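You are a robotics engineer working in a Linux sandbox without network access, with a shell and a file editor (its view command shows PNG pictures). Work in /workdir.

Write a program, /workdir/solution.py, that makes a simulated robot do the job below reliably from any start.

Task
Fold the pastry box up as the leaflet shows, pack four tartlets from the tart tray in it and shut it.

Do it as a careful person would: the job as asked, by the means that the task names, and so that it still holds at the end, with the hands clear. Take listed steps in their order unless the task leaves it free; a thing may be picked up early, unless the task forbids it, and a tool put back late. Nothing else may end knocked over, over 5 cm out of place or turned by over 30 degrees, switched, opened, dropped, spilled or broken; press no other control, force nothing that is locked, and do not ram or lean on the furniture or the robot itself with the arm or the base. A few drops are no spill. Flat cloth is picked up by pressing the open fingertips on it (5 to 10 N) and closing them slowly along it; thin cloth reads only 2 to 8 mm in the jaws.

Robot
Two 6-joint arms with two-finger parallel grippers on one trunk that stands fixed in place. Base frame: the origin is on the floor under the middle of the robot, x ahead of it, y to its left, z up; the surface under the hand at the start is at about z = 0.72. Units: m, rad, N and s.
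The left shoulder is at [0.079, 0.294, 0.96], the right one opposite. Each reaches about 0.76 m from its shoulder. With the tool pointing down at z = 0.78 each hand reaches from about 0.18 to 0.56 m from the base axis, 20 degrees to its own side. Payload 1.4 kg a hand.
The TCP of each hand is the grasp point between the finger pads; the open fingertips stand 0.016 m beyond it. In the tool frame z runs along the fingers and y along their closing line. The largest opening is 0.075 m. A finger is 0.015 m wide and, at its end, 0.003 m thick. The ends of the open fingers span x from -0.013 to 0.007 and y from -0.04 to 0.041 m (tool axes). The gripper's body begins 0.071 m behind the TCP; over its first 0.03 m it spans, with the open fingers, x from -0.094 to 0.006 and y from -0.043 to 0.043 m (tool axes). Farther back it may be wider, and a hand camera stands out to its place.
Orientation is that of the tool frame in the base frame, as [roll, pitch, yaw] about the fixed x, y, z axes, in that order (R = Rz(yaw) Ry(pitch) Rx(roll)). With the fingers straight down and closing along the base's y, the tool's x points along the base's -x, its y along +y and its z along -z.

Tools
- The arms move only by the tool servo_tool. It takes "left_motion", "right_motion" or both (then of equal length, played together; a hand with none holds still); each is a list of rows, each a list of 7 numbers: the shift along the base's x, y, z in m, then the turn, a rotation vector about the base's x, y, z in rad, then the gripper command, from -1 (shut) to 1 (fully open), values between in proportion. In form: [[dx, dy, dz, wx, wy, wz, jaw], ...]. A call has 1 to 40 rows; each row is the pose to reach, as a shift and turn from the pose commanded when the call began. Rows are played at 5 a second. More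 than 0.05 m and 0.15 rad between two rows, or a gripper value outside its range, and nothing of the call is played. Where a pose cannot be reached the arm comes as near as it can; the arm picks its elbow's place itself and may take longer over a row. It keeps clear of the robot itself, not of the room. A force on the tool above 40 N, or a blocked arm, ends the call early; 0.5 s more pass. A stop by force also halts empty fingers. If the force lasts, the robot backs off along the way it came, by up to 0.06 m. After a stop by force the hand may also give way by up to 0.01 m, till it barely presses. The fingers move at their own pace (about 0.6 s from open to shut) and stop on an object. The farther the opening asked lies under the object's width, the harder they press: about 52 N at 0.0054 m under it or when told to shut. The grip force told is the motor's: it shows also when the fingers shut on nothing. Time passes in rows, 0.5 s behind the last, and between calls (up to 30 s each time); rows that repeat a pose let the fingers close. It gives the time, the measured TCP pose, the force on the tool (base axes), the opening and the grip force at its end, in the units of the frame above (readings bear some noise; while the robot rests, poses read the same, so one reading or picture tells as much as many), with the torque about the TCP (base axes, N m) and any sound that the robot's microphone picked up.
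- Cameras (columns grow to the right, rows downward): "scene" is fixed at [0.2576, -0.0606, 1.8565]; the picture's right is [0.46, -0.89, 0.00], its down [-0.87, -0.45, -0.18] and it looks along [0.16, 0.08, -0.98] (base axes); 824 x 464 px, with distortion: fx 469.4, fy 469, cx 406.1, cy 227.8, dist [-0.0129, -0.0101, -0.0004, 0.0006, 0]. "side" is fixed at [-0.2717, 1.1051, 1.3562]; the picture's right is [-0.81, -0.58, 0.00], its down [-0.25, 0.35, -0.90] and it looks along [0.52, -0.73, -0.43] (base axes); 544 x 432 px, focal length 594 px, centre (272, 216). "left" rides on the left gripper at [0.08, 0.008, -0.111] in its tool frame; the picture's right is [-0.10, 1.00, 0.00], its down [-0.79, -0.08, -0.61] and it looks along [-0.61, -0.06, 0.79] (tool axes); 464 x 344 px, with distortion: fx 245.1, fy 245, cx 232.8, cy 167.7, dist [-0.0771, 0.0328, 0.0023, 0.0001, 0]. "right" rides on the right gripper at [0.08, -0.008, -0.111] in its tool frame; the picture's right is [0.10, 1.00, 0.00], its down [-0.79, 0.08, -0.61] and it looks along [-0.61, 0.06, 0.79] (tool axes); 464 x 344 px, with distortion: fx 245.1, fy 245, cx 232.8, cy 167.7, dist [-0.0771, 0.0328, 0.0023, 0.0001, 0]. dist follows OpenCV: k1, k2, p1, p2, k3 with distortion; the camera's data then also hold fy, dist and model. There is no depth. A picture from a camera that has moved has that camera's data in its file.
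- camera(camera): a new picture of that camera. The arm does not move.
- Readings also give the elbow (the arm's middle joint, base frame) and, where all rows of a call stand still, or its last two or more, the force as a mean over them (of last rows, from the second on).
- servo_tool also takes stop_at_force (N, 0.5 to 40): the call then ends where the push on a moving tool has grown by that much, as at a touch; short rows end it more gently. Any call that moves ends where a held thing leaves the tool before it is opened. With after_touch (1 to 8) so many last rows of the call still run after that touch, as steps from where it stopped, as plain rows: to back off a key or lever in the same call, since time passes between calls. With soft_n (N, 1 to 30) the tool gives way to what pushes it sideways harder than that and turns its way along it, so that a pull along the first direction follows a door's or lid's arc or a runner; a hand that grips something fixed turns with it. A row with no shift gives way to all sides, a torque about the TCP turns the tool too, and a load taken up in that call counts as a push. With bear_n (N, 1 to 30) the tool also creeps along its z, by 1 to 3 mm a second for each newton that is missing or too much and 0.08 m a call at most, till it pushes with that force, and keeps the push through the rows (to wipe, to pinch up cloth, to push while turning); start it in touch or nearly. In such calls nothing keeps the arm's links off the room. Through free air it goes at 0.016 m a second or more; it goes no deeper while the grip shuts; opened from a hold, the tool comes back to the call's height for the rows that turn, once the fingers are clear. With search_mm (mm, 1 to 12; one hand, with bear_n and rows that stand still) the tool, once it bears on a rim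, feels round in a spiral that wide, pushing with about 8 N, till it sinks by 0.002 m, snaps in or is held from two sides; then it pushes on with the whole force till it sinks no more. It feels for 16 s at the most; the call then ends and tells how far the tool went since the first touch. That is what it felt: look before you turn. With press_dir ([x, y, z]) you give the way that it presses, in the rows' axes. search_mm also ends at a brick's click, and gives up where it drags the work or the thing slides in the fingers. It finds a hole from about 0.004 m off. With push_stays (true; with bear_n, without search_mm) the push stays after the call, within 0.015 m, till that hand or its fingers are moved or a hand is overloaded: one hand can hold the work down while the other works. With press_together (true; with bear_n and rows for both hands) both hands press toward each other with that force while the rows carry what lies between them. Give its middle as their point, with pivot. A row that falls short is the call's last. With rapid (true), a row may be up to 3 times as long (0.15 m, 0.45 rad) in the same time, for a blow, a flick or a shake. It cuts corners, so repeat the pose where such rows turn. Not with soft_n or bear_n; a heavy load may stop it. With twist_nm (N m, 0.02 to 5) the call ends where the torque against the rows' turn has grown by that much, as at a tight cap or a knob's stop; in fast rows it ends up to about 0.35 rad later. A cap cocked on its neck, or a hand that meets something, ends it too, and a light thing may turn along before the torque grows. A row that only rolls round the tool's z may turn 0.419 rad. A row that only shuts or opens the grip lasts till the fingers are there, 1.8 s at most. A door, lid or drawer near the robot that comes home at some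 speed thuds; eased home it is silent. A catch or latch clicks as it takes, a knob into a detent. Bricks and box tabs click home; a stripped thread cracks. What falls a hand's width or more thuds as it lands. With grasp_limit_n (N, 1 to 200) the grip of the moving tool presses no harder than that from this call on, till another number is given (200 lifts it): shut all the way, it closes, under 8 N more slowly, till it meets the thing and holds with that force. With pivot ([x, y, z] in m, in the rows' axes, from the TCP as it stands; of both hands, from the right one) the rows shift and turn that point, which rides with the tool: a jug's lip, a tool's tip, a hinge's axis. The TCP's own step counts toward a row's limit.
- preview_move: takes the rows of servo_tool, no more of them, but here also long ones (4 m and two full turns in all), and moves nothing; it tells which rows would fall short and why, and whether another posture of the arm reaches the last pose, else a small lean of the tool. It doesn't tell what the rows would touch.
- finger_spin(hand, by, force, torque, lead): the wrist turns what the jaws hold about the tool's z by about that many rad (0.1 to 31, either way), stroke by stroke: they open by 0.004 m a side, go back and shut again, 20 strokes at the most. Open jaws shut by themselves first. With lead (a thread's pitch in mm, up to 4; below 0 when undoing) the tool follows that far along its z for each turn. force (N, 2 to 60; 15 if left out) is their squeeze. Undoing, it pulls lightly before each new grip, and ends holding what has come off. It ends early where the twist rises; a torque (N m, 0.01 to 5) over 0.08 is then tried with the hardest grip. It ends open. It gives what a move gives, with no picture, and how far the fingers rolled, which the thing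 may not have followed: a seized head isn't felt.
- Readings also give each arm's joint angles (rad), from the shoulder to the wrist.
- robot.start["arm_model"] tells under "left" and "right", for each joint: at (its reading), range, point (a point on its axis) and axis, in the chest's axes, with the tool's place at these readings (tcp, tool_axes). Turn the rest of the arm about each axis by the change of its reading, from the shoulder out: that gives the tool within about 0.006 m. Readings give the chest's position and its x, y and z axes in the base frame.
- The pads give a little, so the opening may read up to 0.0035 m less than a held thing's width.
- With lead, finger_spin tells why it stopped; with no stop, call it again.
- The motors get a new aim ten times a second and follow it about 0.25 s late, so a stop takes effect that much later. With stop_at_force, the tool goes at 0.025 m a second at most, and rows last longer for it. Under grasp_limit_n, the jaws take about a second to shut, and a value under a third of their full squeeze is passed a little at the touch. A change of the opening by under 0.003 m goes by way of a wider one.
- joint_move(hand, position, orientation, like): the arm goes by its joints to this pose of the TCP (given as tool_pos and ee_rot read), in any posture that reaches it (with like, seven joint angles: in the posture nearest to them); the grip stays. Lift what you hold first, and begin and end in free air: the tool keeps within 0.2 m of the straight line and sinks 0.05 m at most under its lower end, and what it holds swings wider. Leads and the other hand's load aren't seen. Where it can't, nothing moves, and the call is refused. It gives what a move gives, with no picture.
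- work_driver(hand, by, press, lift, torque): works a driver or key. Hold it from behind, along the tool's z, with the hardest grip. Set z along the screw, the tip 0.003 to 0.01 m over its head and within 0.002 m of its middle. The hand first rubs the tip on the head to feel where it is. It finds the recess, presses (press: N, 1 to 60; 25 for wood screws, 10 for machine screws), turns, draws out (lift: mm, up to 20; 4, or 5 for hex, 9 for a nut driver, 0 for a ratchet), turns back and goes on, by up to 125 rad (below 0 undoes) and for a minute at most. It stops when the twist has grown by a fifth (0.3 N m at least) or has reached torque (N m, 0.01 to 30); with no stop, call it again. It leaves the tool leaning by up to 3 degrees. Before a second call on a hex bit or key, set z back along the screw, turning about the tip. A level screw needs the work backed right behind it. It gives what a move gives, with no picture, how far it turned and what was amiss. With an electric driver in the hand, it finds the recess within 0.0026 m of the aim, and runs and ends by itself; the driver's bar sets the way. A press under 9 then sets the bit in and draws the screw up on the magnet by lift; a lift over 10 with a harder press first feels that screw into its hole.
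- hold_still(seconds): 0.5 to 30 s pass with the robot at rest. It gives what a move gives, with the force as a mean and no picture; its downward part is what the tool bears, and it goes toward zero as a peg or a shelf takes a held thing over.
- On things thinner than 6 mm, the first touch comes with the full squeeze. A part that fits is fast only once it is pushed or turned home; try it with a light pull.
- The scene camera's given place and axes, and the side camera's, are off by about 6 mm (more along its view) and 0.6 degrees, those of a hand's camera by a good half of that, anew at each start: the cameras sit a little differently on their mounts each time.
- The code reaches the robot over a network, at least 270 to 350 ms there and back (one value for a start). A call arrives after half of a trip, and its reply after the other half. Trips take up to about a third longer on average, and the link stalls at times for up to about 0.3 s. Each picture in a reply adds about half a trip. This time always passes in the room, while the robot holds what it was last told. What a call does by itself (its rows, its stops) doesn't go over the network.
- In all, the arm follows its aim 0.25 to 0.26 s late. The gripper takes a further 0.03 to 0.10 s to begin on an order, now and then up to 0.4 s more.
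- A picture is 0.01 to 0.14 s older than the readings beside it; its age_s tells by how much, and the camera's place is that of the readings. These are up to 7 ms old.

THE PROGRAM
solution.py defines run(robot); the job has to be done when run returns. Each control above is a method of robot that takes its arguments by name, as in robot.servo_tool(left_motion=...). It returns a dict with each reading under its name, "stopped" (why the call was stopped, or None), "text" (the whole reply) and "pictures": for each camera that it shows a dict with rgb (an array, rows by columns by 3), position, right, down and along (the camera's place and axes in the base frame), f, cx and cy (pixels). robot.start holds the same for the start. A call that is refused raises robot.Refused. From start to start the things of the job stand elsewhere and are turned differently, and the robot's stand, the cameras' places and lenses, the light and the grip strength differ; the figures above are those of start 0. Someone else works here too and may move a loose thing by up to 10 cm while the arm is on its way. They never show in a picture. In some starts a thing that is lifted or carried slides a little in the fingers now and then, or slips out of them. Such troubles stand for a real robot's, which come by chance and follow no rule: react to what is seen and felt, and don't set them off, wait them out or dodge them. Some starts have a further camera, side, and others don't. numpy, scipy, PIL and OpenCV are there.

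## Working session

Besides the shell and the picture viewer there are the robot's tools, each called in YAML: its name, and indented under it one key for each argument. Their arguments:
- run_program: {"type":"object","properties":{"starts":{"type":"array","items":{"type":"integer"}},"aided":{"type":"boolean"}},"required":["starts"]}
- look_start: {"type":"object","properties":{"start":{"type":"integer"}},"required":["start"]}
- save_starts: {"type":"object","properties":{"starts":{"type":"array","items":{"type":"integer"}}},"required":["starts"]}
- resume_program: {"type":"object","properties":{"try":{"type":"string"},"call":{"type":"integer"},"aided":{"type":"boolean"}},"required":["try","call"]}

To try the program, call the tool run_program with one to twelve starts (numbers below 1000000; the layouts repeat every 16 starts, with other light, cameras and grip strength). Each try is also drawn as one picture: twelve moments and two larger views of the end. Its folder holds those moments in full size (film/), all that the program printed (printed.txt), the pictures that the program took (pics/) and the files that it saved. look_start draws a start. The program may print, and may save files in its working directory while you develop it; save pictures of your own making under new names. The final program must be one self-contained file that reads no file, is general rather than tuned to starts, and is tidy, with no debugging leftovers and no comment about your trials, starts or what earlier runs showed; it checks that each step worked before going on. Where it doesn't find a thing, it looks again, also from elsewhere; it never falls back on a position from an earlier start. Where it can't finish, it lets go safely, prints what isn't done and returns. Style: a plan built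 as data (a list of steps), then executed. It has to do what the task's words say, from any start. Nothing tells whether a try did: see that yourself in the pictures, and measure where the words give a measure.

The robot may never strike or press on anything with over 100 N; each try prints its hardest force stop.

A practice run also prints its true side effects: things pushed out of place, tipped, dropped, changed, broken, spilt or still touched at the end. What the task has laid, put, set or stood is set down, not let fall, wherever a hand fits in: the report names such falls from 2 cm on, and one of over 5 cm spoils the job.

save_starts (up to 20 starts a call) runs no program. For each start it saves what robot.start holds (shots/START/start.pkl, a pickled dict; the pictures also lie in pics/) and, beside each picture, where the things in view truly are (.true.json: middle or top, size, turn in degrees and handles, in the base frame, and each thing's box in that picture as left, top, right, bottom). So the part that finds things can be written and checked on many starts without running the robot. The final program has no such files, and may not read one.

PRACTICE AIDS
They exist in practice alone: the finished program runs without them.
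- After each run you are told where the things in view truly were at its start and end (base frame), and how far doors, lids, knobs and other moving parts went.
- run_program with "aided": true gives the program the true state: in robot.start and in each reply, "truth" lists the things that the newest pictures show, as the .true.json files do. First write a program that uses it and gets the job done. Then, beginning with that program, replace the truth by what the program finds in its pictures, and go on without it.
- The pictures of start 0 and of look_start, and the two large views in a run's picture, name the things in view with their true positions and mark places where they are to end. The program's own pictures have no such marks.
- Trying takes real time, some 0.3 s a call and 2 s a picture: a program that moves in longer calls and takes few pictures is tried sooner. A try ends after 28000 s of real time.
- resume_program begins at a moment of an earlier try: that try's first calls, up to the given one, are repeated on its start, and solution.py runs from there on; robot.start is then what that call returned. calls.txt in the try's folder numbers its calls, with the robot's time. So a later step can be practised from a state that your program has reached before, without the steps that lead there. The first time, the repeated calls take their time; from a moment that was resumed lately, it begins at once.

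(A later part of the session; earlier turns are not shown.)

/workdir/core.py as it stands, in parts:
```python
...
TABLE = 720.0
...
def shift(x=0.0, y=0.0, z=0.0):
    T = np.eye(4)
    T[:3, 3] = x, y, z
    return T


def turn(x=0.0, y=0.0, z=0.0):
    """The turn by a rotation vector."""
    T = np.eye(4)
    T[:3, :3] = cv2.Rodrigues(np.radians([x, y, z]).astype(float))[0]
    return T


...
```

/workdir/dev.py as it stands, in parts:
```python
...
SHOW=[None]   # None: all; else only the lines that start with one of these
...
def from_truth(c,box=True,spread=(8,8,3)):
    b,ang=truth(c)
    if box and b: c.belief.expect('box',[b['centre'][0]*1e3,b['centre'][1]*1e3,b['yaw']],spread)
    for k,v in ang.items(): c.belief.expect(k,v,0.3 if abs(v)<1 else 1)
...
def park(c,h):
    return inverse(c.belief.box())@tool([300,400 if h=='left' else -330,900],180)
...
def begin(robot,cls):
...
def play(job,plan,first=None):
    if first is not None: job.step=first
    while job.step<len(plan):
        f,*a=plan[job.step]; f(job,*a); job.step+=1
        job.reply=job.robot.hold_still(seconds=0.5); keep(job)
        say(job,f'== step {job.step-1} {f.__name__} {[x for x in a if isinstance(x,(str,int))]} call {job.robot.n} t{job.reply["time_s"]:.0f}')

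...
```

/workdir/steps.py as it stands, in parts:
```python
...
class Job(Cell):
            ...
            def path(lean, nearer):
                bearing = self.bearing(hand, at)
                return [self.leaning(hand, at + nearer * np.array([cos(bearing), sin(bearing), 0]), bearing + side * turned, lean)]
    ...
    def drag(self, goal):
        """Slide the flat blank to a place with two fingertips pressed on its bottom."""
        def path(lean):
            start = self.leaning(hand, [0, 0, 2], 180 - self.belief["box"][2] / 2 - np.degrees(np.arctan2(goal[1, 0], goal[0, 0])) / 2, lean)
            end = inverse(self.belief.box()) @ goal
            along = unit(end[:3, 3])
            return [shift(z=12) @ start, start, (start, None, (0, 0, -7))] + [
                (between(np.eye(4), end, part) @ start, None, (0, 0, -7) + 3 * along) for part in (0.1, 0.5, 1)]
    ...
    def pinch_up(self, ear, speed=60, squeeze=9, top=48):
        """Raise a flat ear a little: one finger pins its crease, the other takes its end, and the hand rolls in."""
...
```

```bash
cd /workdir && cat steps.py
```

```text
from core import *
from dev import dbg, aid  # DEV


# ------------------------------------------------------------------ the job

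KEPT, KEPT_HELD = 0.5, 0.57  # the share of a bend that a crease keeps: at once, and after some seconds
PARKS = {"left": tool([250, 520, 940], 205), "right": tool([280, -330, 930], 180)}
SHUT_FINGERS = np.r_[finger_points(1, 0), finger_points(-1, 0)]


def kept(peak):
    """The angle to which a crease springs back after it was held at a peak."""
    return 0.66 * max(0, peak - 17)


def other(hand):
    return HANDS[hand == "left"]


def about(point, x=0.0, y=0.0, z=0.0):
    return shift(*point) @ turn(x, y, z) @ shift(*-np.array(point))


def as_leg(leg):
    return Leg(*leg) if isinstance(leg, tuple) else Leg(leg)


def grip(frames, panel, point, back, flip):
    """The tool pose that holds a panel with its fingertips at a point; back is the way from there to the wrist."""
    T = shift(*point, CARD / 2)
    T[:3, 1], T[:3, 2] = (0, 0, flip), (-cos(back), -sin(back), 0)
    T[:3, 0] = np.cross(T[:3, 1], T[:3, 2])
    return frames[NAMES.index(panel)] @ T @ shift(*-finger(0, 0))


def touch(frames, panel, pose, points, gap=0.0):
    """A tool pose, moved out till some of its points just touch a panel's outer face, and then by a gap."""
    k = NAMES.index(panel)
    out, up = -frames[k, :3, 2], -pose[:3, 2]
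    out = unit(out - min(0, out @ up) * up)
    steps = np.arange(-15, 60, 0.5)
    local = apply(inverse(frames[k]), apply(pose, points) + steps[:, None, None] * out)
    within = ((beyond(OUTLINES[k], local) < 0) & (local[..., 2] > 0)).any(1)
    return shift(*(steps[within].max(initial=-15) + gap) * out) @ pose


class Job(Cell):
    """The steps of the job."""

    holder = None

    def frames(self, **angles):
        return panel_frames([angles.get(name, self.belief[name]) for name in CREASES])

    def holder_gap(self, hand, pose):
        """How far a hand at a pose in the room is from the other one, if that is holding the box."""
        if self.holder != other(hand):
            return np.inf
        return arm_gap(hull(hand, pose), hull(self.holder, self.belief.true(self.holder, self.reading(self.holder))))

    def slack(self, hand, path, least=-np.inf):
        """The least margin along a path: to the ends of the arm's range, the trunk, the table and the other hand."""
        margins = []
        for leg in map(as_leg, path):
            pose, aim = self.belief.box() @ leg.pose, self.command(hand, leg)
            margins += [margin(hand, self.belief.read(hand, pose)), margin(hand, aim), trunk_gap(hull(hand, aim)) / 2,
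                        ((hull(hand, pose)[:, 2] - RADII)[:-10].min() - TABLE - 6) / 2, self.holder_gap(hand, pose) / 2 - 5]
            if min(margins) < least:
                break
        return min(margins)

    def choose(self, path, options, enough=6, gap=None):
        """The first option (a hand and more arguments of path) that is well in reach, else the best one."""
        most, best = -np.inf, None
        for option in options:
            slack = self.slack(option[0], path(*option[1:]), most)
            if gap and slack > most:
                slack = min(slack, gap(*option) / 2)
            if slack > most:
                most, best = slack, option
            if most >= enough:
                break
        print("choose", *(x if isinstance(x, str) else round(float(x)) for x in best), f"slack {most:.0f}")  # DEV
        return best

    def travel(self, hand, pose, jaw=None, over=80.0, alone=True):
        """Go to a pose through the air, by the joints, with the fingertips above a height on the way."""
        box = self.belief.box()
        if alone and not self.holder and abs(self.reading(other(hand))[1, 3] - PARKS[other(hand)][1, 3]) > 30:
            self.park(other(hand))

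        def raised(T):
            return shift(z=max(0, over - apply(T, [finger(side, self.jaw[hand]) for side in (1, -1)])[:, 2].min())) @ T

        def in_range(T):
            return np.clip(joints(hand, self.belief.read(hand, box @ T))[0], JOINT_LOW + [4, 4, 25, 4, 4, 4], JOINT_HIGH - 4)

        def posed(q):
            return inverse(box) @ self.belief.true(hand, links(hand, q)[-1])

        def clear(q):
            q = in_range(raised(posed(q)))
            for _ in range(20):
                if self.holder_gap(hand, box @ posed(q)) < 20:
                    q[0] += 2 if hand == "left" else -2
            return posed(q)
        for _ in range(3):
            q0, q1 = (in_range(raised(T)) for T in (self.pose(hand), pose))
            way = [clear(q0 + part * (q1 - q0)) for part in np.linspace(0, 1, 2 + int(abs(q1 - q0).max() / 20))]
            self.trim[hand] *= 0
            self.move(220, **{hand: [*way[:-1], (way[-1], jaw), pose]}, grasp_limit_n=200)
            if np.linalg.norm(self.lag(hand)[:3]) < 20 and np.linalg.norm(self.lag(hand)[3:]) < 8:
                return
        raise Failed(f"the {hand} hand did not get to its place")

    def park(self, hand):
        self.travel(hand, inverse(self.belief.box()) @ PARKS[hand], 75, alone=False)

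    def inspect(self, hand, **guesses):
        """Look at the box from where a hand is. Creases that may have moved come with guesses of their angles."""
        self.belief.loosen("box", [2, 2, 1] if self.holder else [10, 10, 3])
        view, fits = self.view(hand), []
        guesses = aid(self, view, guesses)  # DEV
        for wide in (False, True):
            for angles in itertools.product(*guesses.values()):
                belief = copy.deepcopy(self.belief)
                for name, angle in zip(guesses, angles):
                    belief.expect(name, angle, 15)
                fits.append((belief.see_box(view, wide), belief))
            share, belief = max(fits, key=lambda fit: fit[0])
            if share > 0.7:
                break
        if share >= 0.5:
            self.belief = belief
        dbg(self, f"see {share:.2f} d{self.drift:.1f} " + " ".join(f"{n} {self.belief[n]:.0f}~{self.belief.spread(n):.0f}" for n in guesses), view=view)  # DEV
        return share >= 0.5

    def calibrate(self, hand):
        """Look at the flat blank from several sides, to learn how an arm and its camera are off."""
        side, seen = 1 if hand == "left" else -1, []
        for k, (offset, turned) in enumerate([((0, 0, 150), 0), ((0, 60, 100), -55), ((0, -40, 90), 50), ((-20, 40, 50), -10)]):
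            at = self.belief.box()[:3, :3].T @ (np.array(offset) * [1, side, 1])

            def path(lean, nearer):
                bearing = self.bearing(hand, at)
                return [self.leaning(hand, at + nearer * np.array([cos(bearing), sin(bearing), 0]), bearing + side * turned, lean)]
            _, *how = self.choose(path, [(hand, lean, nearer) for nearer in (0, 40, -40, 80) for lean in (0, 10, 20, 30)])
            self.travel(hand, path(*how)[0], 75, over=50)
            view = self.view(hand)
            seen.append(any(seen) or self.belief.see_fingers(view, self.opening(hand)))
            share = self.belief.see_box(view, wide=k < 2)
            dbg(self, f"cal {share:.2f} {seen[-1]}", hand, view=view)  # DEV

    def place_blank(self, place):
        for _ in range(4):
            off = self.belief["box"] - place
            if np.hypot(*off[:2]) < 20 and abs(off[2]) < 7:
                return
            self.drag(shift(*place[:2], TABLE) @ turn(z=place[2]))

    def drag(self, goal):
        """Slide the flat blank to a place with two fingertips pressed on its bottom."""
        def path(lean):
            start = self.leaning(hand, [0, 0, 2], 180 - self.belief["box"][2] / 2 - np.degrees(np.arctan2(goal[1, 0], goal[0, 0])) / 2, lean)
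            end = inverse(self.belief.box()) @ goal
            along = unit(end[:3, 3])
            return [shift(z=12) @ start, start, (start, None, (0, 0, -7))] + [
                (between(np.eye(4), end, part) @ start, None, (0, 0, -7) + 3 * along) for part in (0.1, 0.5, 1)]
        hand = "left"
        _, lean = self.choose(path, [(hand, lean) for lean in (0, 10, 20, 30)])
        self.travel(hand, shift(z=50) @ path(lean)[0], 70)
        self.inspect(hand)
        self.move(60, **{hand: path(lean)})
        dbg(self, "dragged", hand)  # DEV
        moved = self.pose(hand) @ inverse(path(lean)[1])
        self.move(100, **{hand: [self.pose(hand), shift(z=70) @ self.pose(hand)]})
        self.carried(moved)
        self.inspect(hand)

    def carried(self, moved):
        """The box has been moved by this much."""
        box = self.belief.box() @ moved
        yaw = self.belief["box"][2] + np.degrees(np.arctan2(moved[1, 0], moved[0, 0]))
        self.belief.expect("box", [*box[:2, 3], yaw], [15, 15, 8])

    def carry(self, hand, place):
        """Take the box, which a hand is clamping, to a place on the table."""
        self.belief.expect("box", place, [6, 6, 4])
        self.move(90, **{hand: [self.goal[hand]] * 2})

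    def clearance(self, hand, pose, frames):
        """How far the forearm and the hand's body are from the card."""
        box = self.belief.box()
        return (card_gap(box @ frames, hull(hand, box @ pose)[:-10]) - RADII[:-10]).min()

    def bearing(self, hand, at):
        """The direction from a point of the box to a hand's shoulder."""
        way = apply(inverse(self.belief.box()), shoulder(hand))[:2] - at[:2]
        return np.degrees(np.arctan2(way[1], way[0]))

    def leaning(self, hand, at, heading, lean, aside=0.0):
        """A tool pose whose top leans toward its own shoulder, or by an angle aside of it."""
        way = self.bearing(hand, at) + aside
        return shift(*at) @ turn(-lean * sin(way), lean * cos(way)) @ tool([0, 0, 0], heading)

    def hinge(self, name, along=0.0):
        """A frame under a crease, on its parent: x points out over the flat flap, and y along the crease."""
        parent, point, axis, _ = PANELS[name]
        at = np.array(point) + along * np.abs(axis)
        return self.frames()[NAMES.index(parent)] @ shift(*at) @ turn(z=np.degrees(np.arctan2(axis[0], -axis[1])))

    def survey(self, hand, at, **guesses):
        """Look at the box from above a point of it."""
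        def path(lean, height):
            return [self.leaning(hand, [*at, height], self.bearing(hand, at), lean)]
        _, *how = self.choose(path, [(hand, lean, 85) for lean in (0, 10, 20, 30, 40, -10)])
        self.travel(hand, path(*how)[0], 75, over=55)
        return self.inspect(hand, **guesses)

    def pinch_up(self, ear, speed=60, squeeze=9, top=48):
        """Raise a flat ear a little: one finger pins its crease, the other takes its end, and the hand rolls in."""
        length = np.ptp(np.array(PANELS[ear][3])[:, 1])

        def leg(x, z, lean, jaw, press, heading, pitch):
            inner = finger(-1 if heading == 90 else 1, jaw, 3)
            pose = shift(x, 0, z) @ turn(y=-lean) @ tool([0, 0, 0], heading, 0, pitch, inner)
            return Leg(self.hinge(ear, 99 * np.sign(PANELS[ear][3][0][0])) @ pose, jaw, (0, 0, -press), inner)
        hand, *how = self.choose(
            lambda *how: [leg(0, 55, -3, 62, 0, *how), leg(0, 0, -3, 62, 20, *how), leg(2, 0, 48, 44, 12, *how)],
            [(hand, heading, pitch) for pitch in (0, 10, -10, 20, -20) for hand in HANDS for heading in (90, 270)])
        jaw = length + 10
        self.travel(hand, leg(-2, 55, -3, jaw, 0, *how).pose, jaw, over=50)
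        self.inspect(hand)
        self.move(**{hand: [leg(-2, 12, -3, jaw, 0, *how)]})
        self.settle(hand)
        self.move(45, **{hand: [leg(-2, 3, -3, jaw, 0, *how), leg(-2, -1, -3, jaw, 20, *how)]})
        self.move(40, **{hand: [leg(0, -1, -3, length, 20, *how)._replace(jaw=0)] * 5}, grasp_limit_n=squeeze)
        dbg(self, "closed", hand)  # DEV
        self.move(speed, **{hand: [leg(-2, -1, lean, length, np.interp(lean, [25, 45], [20, 12]), *how)._replace(jaw=0) for lean in np.linspace(-3, top, 4)[1:]]})
        dbg(self, "rolled", hand)  # DEV
        self.move(200, **{hand: [leg(-3, 3, top, self.opening(hand) + 6, 0, *how), leg(-8, 8, top, 70, 0, *how)]}, grasp_limit_n=200)
        self.move(120, **{hand: [leg(-30, 35, 38, 75, 0, *how), leg(-30, 60, 0, 75, 0, *how)]})
        self.inspect(hand, **{ear: (0, 25)})

    def lever_up(self, side, ear, place=None):
        """Hold a side by its half-raised ear and turn it up against the table, with a new grip for each stroke."""
        s, e = np.sign(PANELS[ear][3][1])

        def held(angle, flip, skew):
            frames = self.frames(**{ear: 58, side: angle})
            return grip(frames, ear, (s * 100, e * 106), e * (90 - s * skew), flip) @ shift(-3, 0, 4)

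        def stroke(start, sweep, *how):
            return [held(angle, *how) for angle in np.linspace(start, start + sweep, 6)]

        def options(start, hands, flips):
            return [(hand, start, sweep, flip, start + skew) for sweep in (74, 66, 58, 50, 42, 34) if start + sweep < 108
                    for skew in (15, 5, 25, 10, 20, 0, -10, -20) for hand in hands for flip in flips]
        hand, angle, sweep, flip, skew = self.choose(stroke, options(self.belief[side], HANDS, (1, -1)), 2)
        self.travel(hand, shift(0, e * 20, 35) @ held(angle, flip, skew), 40, over=45)
        self.inspect(hand)
        self.settle(hand)
        near = held(angle, flip, skew)
        self.move(60, **{hand: [shift(0, e * 20, -3) @ near, (shift(0, e * 6, -3) @ near, 14), (near, 0), near]})
        dbg(self, "clamped", hand)  # DEV
        for last in (False, False, True):
            if self.opening(hand) < 0.8:
                back = self.pose(hand)
                break
            self.move(90, **{hand: stroke(angle, sweep, flip, skew)[1:]})
            self.wait(2)
            dbg(self, "turned", hand)  # DEV
            angle = 0.53 * (angle + sweep)
            back = held(angle, flip, skew)
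            if angle > 48 or last:
                break
            _, _, sweep, _, skew = self.choose(stroke, options(angle, [hand], [flip]), 2)
            again = held(angle, flip, skew)
            self.move(100, **{hand: [back, (back, 9), back, again, again, (again, 0), again]})
            dbg(self, "again", hand)  # DEV
        self.move(100, **{hand: [back]})
        if place:
            self.carry(hand, place)
        self.move(100, **{hand: [(back, 20), back, back @ shift(z=-45)]})
        self.survey(hand, (s * 70, e * 50), **{side: (angle,), ear: (30,)})

    def bend(self, name, peaks, firsts, depth, seconds, place=None):
        """Clamp a raised flap at some depth from its crease, turn it to a peak and hold it there to take a set."""
        _, point, axis, _ = PANELS[name]
        out, start = np.degrees(np.arctan2(axis[0], -axis[1])), self.belief[name]

        def held(angle, flip, pitch, along):
            at = point + depth * np.array([cos(out), sin(out)]) + along * np.array(axis)
            return grip(self.frames(**{name: angle}), name, at, out + pitch, flip) @ shift(-2)

        def path(peak, first, *how):
            near = held(first, *how)
            wide = near @ shift(y=-how[0] * 18 * sin(first - start))
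            return [(wide @ shift(z=-45), 46), (wide, 46), (near, 0), near] + [
                held(angle, *how) for angle in np.linspace(first, peak, 5)[1:]]
        hand, peak, *how = self.choose(path, [
            (hand, peak, max(start, first), flip, pitch, along) for peak in peaks for first in firsts
            for pitch in (0, 15, -15, 30, -30, 45, -45) for along in (0, -40, 40) for hand in HANDS for flip in (1, -1)], 2)
        self.travel(hand, path(peak, *how)[0][0], 46, over=50)
        self.inspect(hand)
        legs = path(peak, *how)
        self.move(60, **{hand: legs[:4]})
        dbg(self, "clamped", hand)  # DEV
        self.move(80, **{hand: legs[4:]})
        self.wait(seconds)
        dbg(self, "turned", hand)  # DEV
        rest = held(kept(peak), *how[1:])
        self.move(100, **{hand: [held((peak + kept(peak)) / 2, *how[1:]), rest]})
        if place:
            self.carry(hand, place)
        self.move(100, **{hand: [(rest, 30), rest, rest @ shift(z=-70 + depth)]})
        self.inspect(hand, **{name: (kept(peak),)})

    def wait(self, seconds):
        self.reply = self.robot.hold_still(seconds=seconds)

    def hold(self, hand, at, force=14):
        """Pin the bottom of the box with shut fingers."""
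        def path(heading, lean, aside):
            pose = self.leaning(hand, [*at, CARD], heading, lean, aside)
            return [Leg(shift(z=60) @ pose, 0), shift(z=3) @ pose, Leg(pose, 0, (0, 0, -force))]
        own = (90 if hand == "left" else 270) - self.belief["box"][2]
        aside = (own - self.bearing(hand, at) + 180) % 360 - 180
        _, *how = self.choose(path, [(hand, own + (90 if hand == "left" else -90), lean, part * aside)
                                     for lean in (30, 38, 45) for part in (1, 0.5, 0)])
        self.travel(hand, path(*how)[0].pose, 0)
        self.inspect(hand)
        self.move(80, **{hand: path(*how)[1:]})
        self.holder = hand
        dbg(self, "pinned", hand)  # DEV

    def let_go(self):
        hand, self.holder = self.holder, None
        pose = self.goal[hand].pose
        self.move(80, **{hand: [pose, shift(z=70) @ pose]})

    def sweep(self, hand, name, place, options, peak, force, seconds, gap):
        """Push a flap round its crease with a finger, and hold it there so that it takes a set.

        place(angle, gap, *option) is the leg that brings the finger to the flap, or near it, at that angle.
        """
        def path(*how):
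            def pressing(angle):
                push = force * max(angle - start + 20, KEPT * angle) / 70
                return place(angle, 0, *how)._replace(push=push * self.frames(**{name: angle})[NAMES.index(name)][:3, 2])

            def above(leg):
                return leg._replace(pose=shift(z=55 - apply(leg.pose, leg.point)[2]) @ leg.pose)
            start = self.belief[name]
            first, last = place(start, 11, *how), place(KEPT_HELD * peak, 10, *how)
            back = [place(angle, 0, *how) for angle in np.linspace(peak, KEPT_HELD * peak, 4)[1:]]
            return [above(first), first, *map(pressing, np.linspace(start, peak, 2 + int((peak - start) / 15)))], [
                *back, last, above(last)]
        _, *how = self.choose(lambda *how: path(*how)[0], [(hand, *option) for option in options], 5, lambda _, *how: gap(path(*how)[0]))
        self.travel(hand, *path(*how)[0][0][:2], over=55)
        self.inspect(hand)
        there, back = path(*how)
        self.move(90, **{hand: there[:2]})
        self.move(50, **{hand: there[2:]})
        dbg(self, "swept", hand)  # DEV
        self.settle(hand, within=2)
        self.wait(seconds)
        dbg(self, "held", hand)  # DEV
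        self.move(120, **{hand: back})
        self.inspect(hand, **{name: (KEPT_HELD * peak,)})

    def fold_ear(self, hand, ear, goal):
        s, e = np.sign(PANELS[ear][3][1])

        def place(angle, gap, heading, lean):
            frames = self.frames(**{ear: angle})
            at = apply(frames[NAMES.index(ear)], (s * 98, e * 117, 0))
            return Leg(touch(frames, ear, self.leaning(hand, [*at[:2], 16], heading + s * e * (angle - 70) / 2, lean), SHUT_FINGERS, gap), 0)

        def gap(legs):
            return min(card_gap(self.frames(), apply(leg.pose, SHUT_FINGERS), [PANELS[ear][0]]).min() for leg in legs[2:]) - 6
        toward = np.degrees(np.arctan2(-e * cos(70), s * sin(70)))
        options = [(toward + turned, lean) for lean in (0, 10, 20, 30) for turned in (0, 25, -25, 50, -50, 75, -75, 100, -100)]
        self.sweep(hand, ear, place, options, goal / KEPT_HELD, 1.3, 4, gap)

    def tip_over(self, wall, place):
        """Clamp a side and tip the box over the crease of its front or back wall, so that the table bends the wall."""
        e = np.sign(PANELS[wall][1][1])

        def tipped(angle):
            return about((0, e * 86.5, CARD / 2), x=-e * angle)

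        def path(peak, side, flip, pitch, y):
            s = np.sign(PANELS[side][1][0])
            near = grip(self.frames(), side, (s * 93, y), 90 - s * (90 + pitch), flip) @ shift(-2)
            return [(shift(z=45) @ near, 30), (near, 30), (near, 0), near] + [
                Leg(tipped(angle) @ near, 0, (0, 0, -5 * angle / peak)) for angle in np.linspace(0, peak, 6)[1:]]

        def gap(hand, peak, *how):
            return min(self.clearance(hand, leg.pose, tipped(angle) @ self.frames(**{wall: angle}))
                       for leg, angle in zip(path(peak, *how)[4:], np.linspace(0, peak, 6)[1:]))
        now = copy.deepcopy(self.belief)
        self.belief.expect("box", place, 1)
        hand, *how = self.choose(path, [(hand, peak, side, flip, -e * pitch, -e * y) for peak in (80, 72, 64, 56) for y in (0, 50)
                                        for pitch in (30, 15, 0) for side in ("LS", "RS") for hand in HANDS for flip in (1, -1)], 2, gap)
        self.belief = now
        self.travel(hand, path(*how)[0][0], 30, over=50)
        self.inspect(hand)
        legs = path(*how)
        self.move(60, **{hand: legs[:4]})
        dbg(self, "clamped", hand)  # DEV
        self.carry(hand, place)
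        self.move(80, **{hand: legs[4:]})
        self.wait(5)
        dbg(self, "tipped", hand)  # DEV
        self.move(80, **{hand: legs[:2:-1]})
        dbg(self, "back", hand)  # DEV
        self.move(100, **{hand: [legs[1], legs[1], legs[0]]})
        self.inspect(hand, **{wall: (kept(how[0] - 15),)})
```

```bash
cd /workdir && cat dev.py && echo ------- && cat sol_keep.py && echo ------- && cat solution.py && echo ------ && cat mock.py && echo ----- && cat fits.py
```

```text
import pickle,os,glob
from core import *
np.set_printoptions(precision=1,suppress=True,linewidth=220)
SH={'left side':'LS','right side':'RS','left front ear':'LFE','right front ear':'RFE','left back ear':'LBE','right back ear':'RBE','front wall':'FW','wall top':'WT','inner wall':'IW','back wall':'BW','lid':'LID','left lid wing':'LW','right lid wing':'RW','lid flap':'TUCK'}
f1=lambda v:' '.join('%.1f'%x for x in v)
f0=lambda v:' '.join('%.0f'%x for x in v)
LOG=[]
import builtins
_print=builtins.print
SHOW=[None]   # None: all; else only the lines that start with one of these
def _log(*a,**k):
    t=' '.join(map(str,a))
    if k.get('file'): return _print(*a,**k)
    if os.getcwd()!='/workdir':
        with open('all.txt','a') as f: f.write(t+'\n')
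    if SHOW[0] is None or t.startswith(SHOW[0]): _print(t)
builtins.print=_log
def truth(c):
    ang={}; box=None
    for t in c.reply.get('truth') or []:
        if t['name']=='pastry box': box=t
        elif 'now' in t and 'pastry' in t['name']: k=t['name'][11:]; ang[SH.get(k,k)]=t['now']
    return box,ang
def say(c,tag,*hands,pt=None):
    box,ang=truth(c); s=tag
    for h in hands:
        p=finger(0,0) if pt is None else pt
        LOG.append((h,c.aim[h],c.reading(h),c.reply[h+'_contact_force'],c.reply[h+'_ft_torque'],tag)); pickle.dump(LOG,open('log.pkl','wb'))
        s+=f" | {h[0]} {f1(apply(c.pose(h),p))} F {f0(c.force(h))} w{c.opening(h):.1f}"
        if c.reply[h+'_grip_force']>1.5: s+=f" g{c.reply[h+'_grip_force']:.0f}"
    if box: s+=f" | box {f0(apply(inverse(c.belief.box()),1000*np.array(box['centre'])))} y{(box['yaw']-c.belief['box'][2]+180)%360-180:.0f} t{box['tilt']:.0f}"
    s+=' '+' '.join(f'{k}{v:.0f}' for k,v in ang.items() if abs(v)>0.9)
    snd=[l for l in c.reply['text'].split('\n') if not l.startswith(('left_','right_','time_s','chest','left joints','right joints','Pictures','pictures'))]
    snd=' '.join(l for l in snd if not l.startswith(('stops so far','taken','stopped'))).replace('approached as far as the arm can','').replace('; the commanded pose is now the measured one','')
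    print(s,snd[:110])
    if 'out of reach' in c.reply['text'] and not getattr(c,'lax',0): raise SystemExit
def from_truth(c,box=True,spread=(8,8,3)):
    b,ang=truth(c)
    if box and b: c.belief.expect('box',[b['centre'][0]*1e3,b['centre'][1]*1e3,b['yaw']],spread)
    for k,v in ang.items(): c.belief.expect(k,v,0.3 if abs(v)<1 else 1)
def draw(c,view,name,sc=2):
    im=view.rgb[:,:,::-1]; im=(255*np.clip(im/np.percentile(im,99.5),0,1)**0.75).astype(np.uint8); im=cv2.resize(im,None,fx=sc,fy=sc,interpolation=cv2.INTER_CUBIC)
    F=inverse(c.belief.eye(view))@c.belief.panels()
    for p in view.pixels(on_panels(F,RIM_PANEL,RIM_POINT+[0,0,1.5])):
        if abs(p).max()<2000: cv2.circle(im,tuple(((p+.5)*sc-.5).round().astype(int)),1,(255,0,0),-1)
    cv2.imwrite(name+'.png',im)
def look(c,h,wide=False,quiet=False):
    v=c.view(h); a=apply(c.pose(h),finger(0,0)) if h in HANDS else np.zeros(3)
    s=c.belief.see_box(v,wide)
    if not quiet: print('  look',h,'%.2f'%s,c.belief.debug['found'],'innov',f1(apply(c.pose(h),finger(0,0))-a) if h in HANDS else '','box',c.belief['box'])
    return v
def save(c,key): pickle.dump((c.belief.x,c.belief.cov,c.mounts,c.trim,c.aim,c.jaw,c.goal),open(f'{key}.pkl','wb'))
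def load(c,key,aim=True):
    f=sorted(glob.glob(f'/workdir/runs/*/{key}.pkl'))[-1]; d=pickle.load(open(f,'rb')); c.belief.x,c.belief.cov,c.mounts=d[:3]
    if aim: c.trim,c.aim,c.jaw,c.goal=d[3:]
def natural(c,h,p):
    d=apply(inverse(c.belief.box()),shoulder(h))-p
    return np.degrees(np.arctan2(d[1],d[0]))
def reachable(c,h,p,heading,need=4):
    "least outward lean"
    a=natural(c,h,np.array(p,float))
    for lean in range(0,50,5):
        T=shift(*p)@turn(-lean*sin(a),lean*cos(a),0)@tool([0,0,0],heading)
        if margin(h,c.belief.box()@T)>need: break
    return T
def park(c,h):
    return inverse(c.belief.box())@tool([300,400 if h=='left' else -330,900],180)
def calibrate(c):
    from_truth(c)
    c.move(right=[(park(c,'right'),75)])
    for h,views in (('left',[([0,0,150],180),([0,60,110],110),([0,-60,90],215),([-30,-40,50],150)]),('right',[([0,0,150],215),([0,-60,90],265),([0,-70,90],160),([20,-70,50],215)])):
        got=False
        for i,(p,head) in enumerate(views):
            T=reachable(c,h,p,head)
            c.move(**{h:[(T,75),T,T]},speed=200); v=c.view(h)
            if not got: got=c.belief.see_fingers(v,c.opening(h))
            a=apply(c.pose(h),finger(0,0)); s=c.belief.see_box(v,wide=i<2)
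            print('cal',h[0],'%.2f'%s,c.belief.debug['found'],'innov',f1(apply(c.pose(h),finger(0,0))-a),got,'lag',c.lag(h))
        c.move(**{h:[park(c,h)]},speed=200)

def leaning(c,h,p,heading,lean,point=finger(0,0)):
    a=natural(c,h,np.array(p,float))
    return shift(*p)@turn(-lean*sin(a),lean*cos(a),0)@tool([0,0,0],heading,point=point)

_y=np.load('/workdir/col.npy')
def balls(h,T,j):
    F=list(links(h,joints(h,T)[0])); F[-1]=T; x=_y; P=[];R=[]
    def add(k,a,b,r,n,r2=None):
        u=np.linspace(0,1,n)[:,None]; P.append(apply(F[k],(1-u)*np.array(a)+u*np.array(b))); R.append(r+u[:,0]*((r if r2 is None else r2)-r))
    for s in(-1,1): add(4,[0,s*(j/2+3),8],[-40,s*(j/2+25),-55],8,4,8)
    add(4,[x[8],-50,-85],[x[8],50,-85],8,4)
    add(4,[x[12],-x[13],x[14]],[x[12],x[13],x[14]],x[15],4)
    add(4,[-44,0,x[16]],[-44,0,x[17]],x[18],3)
    add(4,[x[19],0,x[20]],[x[21],0,x[22]],x[23],3,x[24])
    add(2,[x[25],0,x[26]],[x[27],0,x[28]],x[29],3,x[30])
    add(1,[30,0,50],[225,0,62],45,6,30)
    return np.concatenate(P),np.concatenate(R)
def arm_gap2(A,B,ja=0,jb=0):
    P,R=balls('left',A,ja);Q,S=balls('right',B,jb); return (np.linalg.norm(P[:,None]-Q,axis=2)-R[:,None]-S).min()
def body_gap(h,T,j=0):
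    P,R=balls(h,T,j); q=np.abs(P-[-200,0,788])-[364,450,88]
    return (np.linalg.norm(np.maximum(q,0),axis=1)+np.minimum(q.max(1),0)-R).min()

# ---- harness
class Counted:
    def __init__(s,robot,n): s.r=robot; s.n=n; s.start=robot.start; s.Refused=robot.Refused
    def __getattr__(s,k):
        f=getattr(s.r,k)
        def g(**kw):
            s.n+=1; r=f(**kw)
            if r.get('stopped'): print('  !!',s.n,r['stopped'][:90])
            return r
        return g
QUIET=[]
def dbg(c,tag,*hands,view=None,pt=None):
    n=getattr(c.robot,'n',0)
    if view is not None and not getattr(c,'mock',0): draw(c,view,f'fit{n:03d}')
    c.lax=1; say(c,f'{n} '+tag,*hands,pt=pt)
def begin(robot,cls):
    "a fresh job, or the saved one of the moment that is resumed"
    t=robot.start['time_s']; job=cls.__new__(cls)
    if t<0.5:
        job.__init__(Counted(robot,0)); job.step=0; job.mock=type(robot).__name__=='Mock'; return job
    best=None
    for f in glob.glob('/workdir/runs/*/state_*.pkl'):
        d=pickle.load(open(f,'rb')); r=d['reply']
        e=abs(r['time_s']-t)/1000+sum(np.abs(np.array(r[h+'_tool_pos'])-robot.start[h+'_tool_pos']).sum() for h in HANDS)
        if best is None or e<best[0]-1e-9 or (abs(e-best[0])<1e-9 and f>best[1]): best=(e,f,d)
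    e,f,d=best; print('resumed',f[14:],'%.4f'%e); n=d.pop('calls'); job.__dict__.update(d); job.robot=Counted(robot,n); job.mock=False; job.reply={**d['reply'],**robot.start}
    return job
def keep(job):
    d={k:v for k,v in job.__dict__.items() if k!='robot'}; d['reply']={k:v for k,v in job.reply.items() if k!='pictures'}; d['calls']=job.robot.n
    pickle.dump(d,open(f'state_{job.robot.n:04d}.pkl','wb'))
def play(job,plan,first=None):
    if first is not None: job.step=first
    while job.step<len(plan):
        f,*a=plan[job.step]; f(job,*a); job.step+=1
        job.reply=job.robot.hold_still(seconds=0.5); keep(job)
        say(job,f'== step {job.step-1} {f.__name__} {[x for x in a if isinstance(x,(str,int))]} call {job.robot.n} t{job.reply["time_s"]:.0f}')

AID=True
def aid(c,view,guesses):
    box,ang=truth(c)
    if not c.mock: pickle.dump(dict(camera=view.camera,pic=c.reply['pictures'][view.camera],tool=view.tool,belief=c.belief,guesses=guesses,ang=ang,box=box,jaw=dict(c.jaw)),open(f'view{c.robot.n:03d}.pkl','wb'))
    if c.mock:
        for k,v in guesses.items(): c.belief.expect(k,v[-1],1)
        return {}
    if not AID: return guesses
    for k,v in ang.items(): c.belief.expect(k,v,0.3 if abs(v)<1 else 1)
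    for k in guesses:
        if k not in ang: print('   no truth for',k)
    return {k:v for k,v in guesses.items() if k not in ang}
-------
import sys; sys.path.insert(0,'/workdir')
from dev import *
from steps import *
J=Job
def cal(c):
    load(c,'cal6',False); c.park('right')
    if c.mock: c.belief.expect('box',(390,190,0),1)
def ear_up(c,ear):
    for _ in range(4):
        if c.belief[ear]<15: c.pinch_up(ear)
def run(robot):
    job=begin(robot,Job)
    play(job,[(cal,),(J.drag,shift(390,190,720)),(ear_up,'LBE'),(J.lever_up,'LS','LBE',(365,150,0)),(ear_up,'RBE'),(J.lever_up,'RS','RBE',(385,150,0)),(J.bend,'RS',(147,143,139),(76,84),14,10),(J.bend,'LS',(147,143,139),(76,84),14,10,(390,150,0)),
      (J.hold,'right',(0,-45)),(J.fold_ear,'left','LBE',80),(J.fold_ear,'left','RBE',80),(J.let_go,),(J.hold,'left',(0,40)),(J.fold_ear,'right','LFE',80),(J.fold_ear,'right','RFE',80),(J.let_go,),(J.tip_over,'FW',(390,160,0)),(J.bend,'FW',(96,90,84),(45,55),22,6)])
-------
import sys; sys.path.insert(0,'/workdir')
from dev import *
from steps import *
J=Job
def first(c):
    from_truth(c); c.park('right')
def trial(c,ear,k):
    v=[(60,9,48),(150,9,48),(60,15,48),(150,5,48)][(k+int(c.robot.start['left_tool_pos'][0]*1e4))%4]
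    c.pinch_up(ear,*v); print('RESULT',ear,*v,round(truth(c)[1].get(ear,-1)))
def run(robot):
    job=begin(robot,Job)
    play(job,[(first,),(J.calibrate,'left'),(J.place_blank,(410,190,0)),(J.calibrate,'right'),(trial,'LBE',0),(trial,'RBE',1),(trial,'LFE',2),(trial,'RFE',3)])
------
# dry run of solution.py on a kinematic stand-in: python3 mock.py START
import sys,pickle,importlib,os,tempfile
sys.path.insert(0,'/workdir')
import dev
from core import *
import core
class Mock:
    class Refused(Exception): pass
    def __init__(s,n):
        s.start=pickle.load(open(f'/workdir/shots/{n}/start.pkl','rb'))
        import json,glob
        s.start['truth']=json.load(open(glob.glob(f'/workdir/shots/{n}/pics/*scene*.true.json')[0]))['things']
        c=Cell(s); s.T=dict(c.aim); s.m=c.mounts; s.j={h:75 for h in HANDS}; s.n=0; s.rows=0
    def reply(s):
        r=dict(s.start,stopped=None,text='')
        for h in HANDS:
            r[h+'_tool_pos']=s.T[h][:3,3]/1000; r[h+'_ee_rot']=Rotation.from_matrix(s.T[h][:3,:3]).as_euler('xyz'); r[h+'_gripper_width']=max(1.7,s.j[h])/1000
        return r
    def servo_tool(s,**kw):
        s.n+=1; A=dict(s.T); worst={}
        n=max(len(kw.get(h+'_motion',[])) for h in HANDS); s.rows+=n
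        for i in range(n):
            for h in HANDS:
                if h+'_motion' in kw:
                    r=kw[h+'_motion'][i]; T=turn(*np.degrees(r[3:6]))@A[h]; T[:3,3]=A[h][:3,3]+1000*np.array(r[:3]); s.T[h]=T; s.j[h]=(r[6]+1)*37.5
                    worst['reach '+h]=min(worst.get('reach '+h,99),margin(h,T))
                    worst['body '+h]=min(worst.get('body '+h,99),dev.body_gap(h,T,s.j[h]))
            worst['arms']=min(worst.get('arms',99),dev.arm_gap2(s.T['left'],s.T['right'],s.j['left'],s.j['right'])-8)
        bad={k:round(v) for k,v in worst.items() if v<0}
        if bad:
            import traceback
            ln=[f.lineno for f in traceback.extract_stack() if f.filename.endswith(('solution.py','steps.py'))]
            print('!! line',ln,bad,{h:joints(h,s.T[h])[0].round() for h in HANDS if 'reach '+h in bad},file=sys.stderr)
        return s.reply()
    def hold_still(s,**k): return s.reply()
    def preview_move(s,**k): return dict(text='')
    def camera(s,camera):
        p=dict(s.start['pictures'].get(camera,s.start['pictures']['scene']))
        if camera in HANDS:
            T=s.T[camera]@s.m[camera]; p.update(position=T[:3,3]/1000,right=T[:3,0],down=T[:3,1],along=T[:3,2],rgb=p['rgb']*0)
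        return dict(pictures={camera:p},stopped=None,text='')
if __name__=='__main__':
    import solution,io,contextlib
    for n in sys.argv[1:]:
        os.chdir(tempfile.mkdtemp()); m=Mock(int(n))
        buf=io.StringIO()
        with contextlib.redirect_stdout(buf): solution.run(m)
        print('\n'.join(l.split(' | ')[0] for l in buf.getvalue().split('\n') if 'choose' in l))
        print('start',n,'calls',m.n,'rows',m.rows)
-----
import cv2,numpy as np,sys,glob,os
run=sorted(glob.glob('/workdir/runs/*'))[-1] if sys.argv[1]=='-' else glob.glob(f'/workdir/runs/{int(sys.argv[1]):03d}_*')[0]
fs=[f'{run}/fit{int(n):03d}.png' for n in sys.argv[4:]] or sorted(glob.glob(run+'/fit*.png'))
cols=int(sys.argv[2]); sc=float(sys.argv[3]); ims=[]
for f in fs:
    i=cv2.resize(cv2.imread(f),None,fx=sc,fy=sc,interpolation=cv2.INTER_AREA); cv2.putText(i,os.path.basename(f)[:-4],(3,14),0,0.5,(0,255,255),1); ims.append(i)
h=max(i.shape[0] for i in ims); w=max(i.shape[1] for i in ims)
M=np.zeros(((len(ims)+cols-1)//cols*h,min(cols,len(ims))*w,3),np.uint8)
for k,i in enumerate(ims): M[k//cols*h:k//cols*h+i.shape[0],k%cols*w:k%cols*w+i.shape[1]]=i
cv2.imwrite('/workdir/v/a.png',M); print(len(ims),M.shape)
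```

```bash
cd /workdir && sed -i 's/def pinch_up(self, ear, speed=60, squeeze=9, top=48)/def pinch_up(self, ear, speed=60, squeeze=16, top=48)/' steps.py && cat > solution.py <<'EOF'
import sys; sys.path.insert(0,'/workdir')
from dev import *
from steps import *
J=Job
SHOW[0]=('==','  !!','resumed')
def first(c):
    from_truth(c); c.park('right')
def ear_up(c,ear):
    for _ in range(4):
        if c.belief[ear]<15: c.pinch_up(ear)
def place(c,at):
    for _ in range(4):
        if np.hypot(*(c.belief['box'][:2]-at))>25: c.drag(shift(*at,TABLE)@turn(z=c.belief['box'][2]))
PLAN=[(first,),(J.calibrate,'left'),(place,(375,175)),(J.calibrate,'right'),
      (ear_up,'RBE'),(J.lever_up,'RS','RBE',(390,175,0)),(ear_up,'LBE'),(J.lever_up,'LS','LBE',(385,165,0)),
      (J.bend,'RS',(147,143,139),(76,84),14,10),(J.bend,'LS',(147,143,139),(76,84),14,10,(390,165,0)),
      (J.hold,'right',(0,-45)),(J.fold_ear,'left','LBE',80),(J.fold_ear,'left','RBE',80),(J.let_go,),(J.hold,'left',(0,40)),(J.fold_ear,'right','LFE',80),(J.fold_ear,'right','RFE',80),(J.let_go,),
      (J.tip_over,'FW',(390,165,0)),(J.bend,'FW',(96,90,84),(45,55),22,6)]
def run(robot):
    play(begin(robot,Job),PLAN)
EOF
python3 mock.py 6 7 2>&1 | tail -50
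```

```text
(no output)
```

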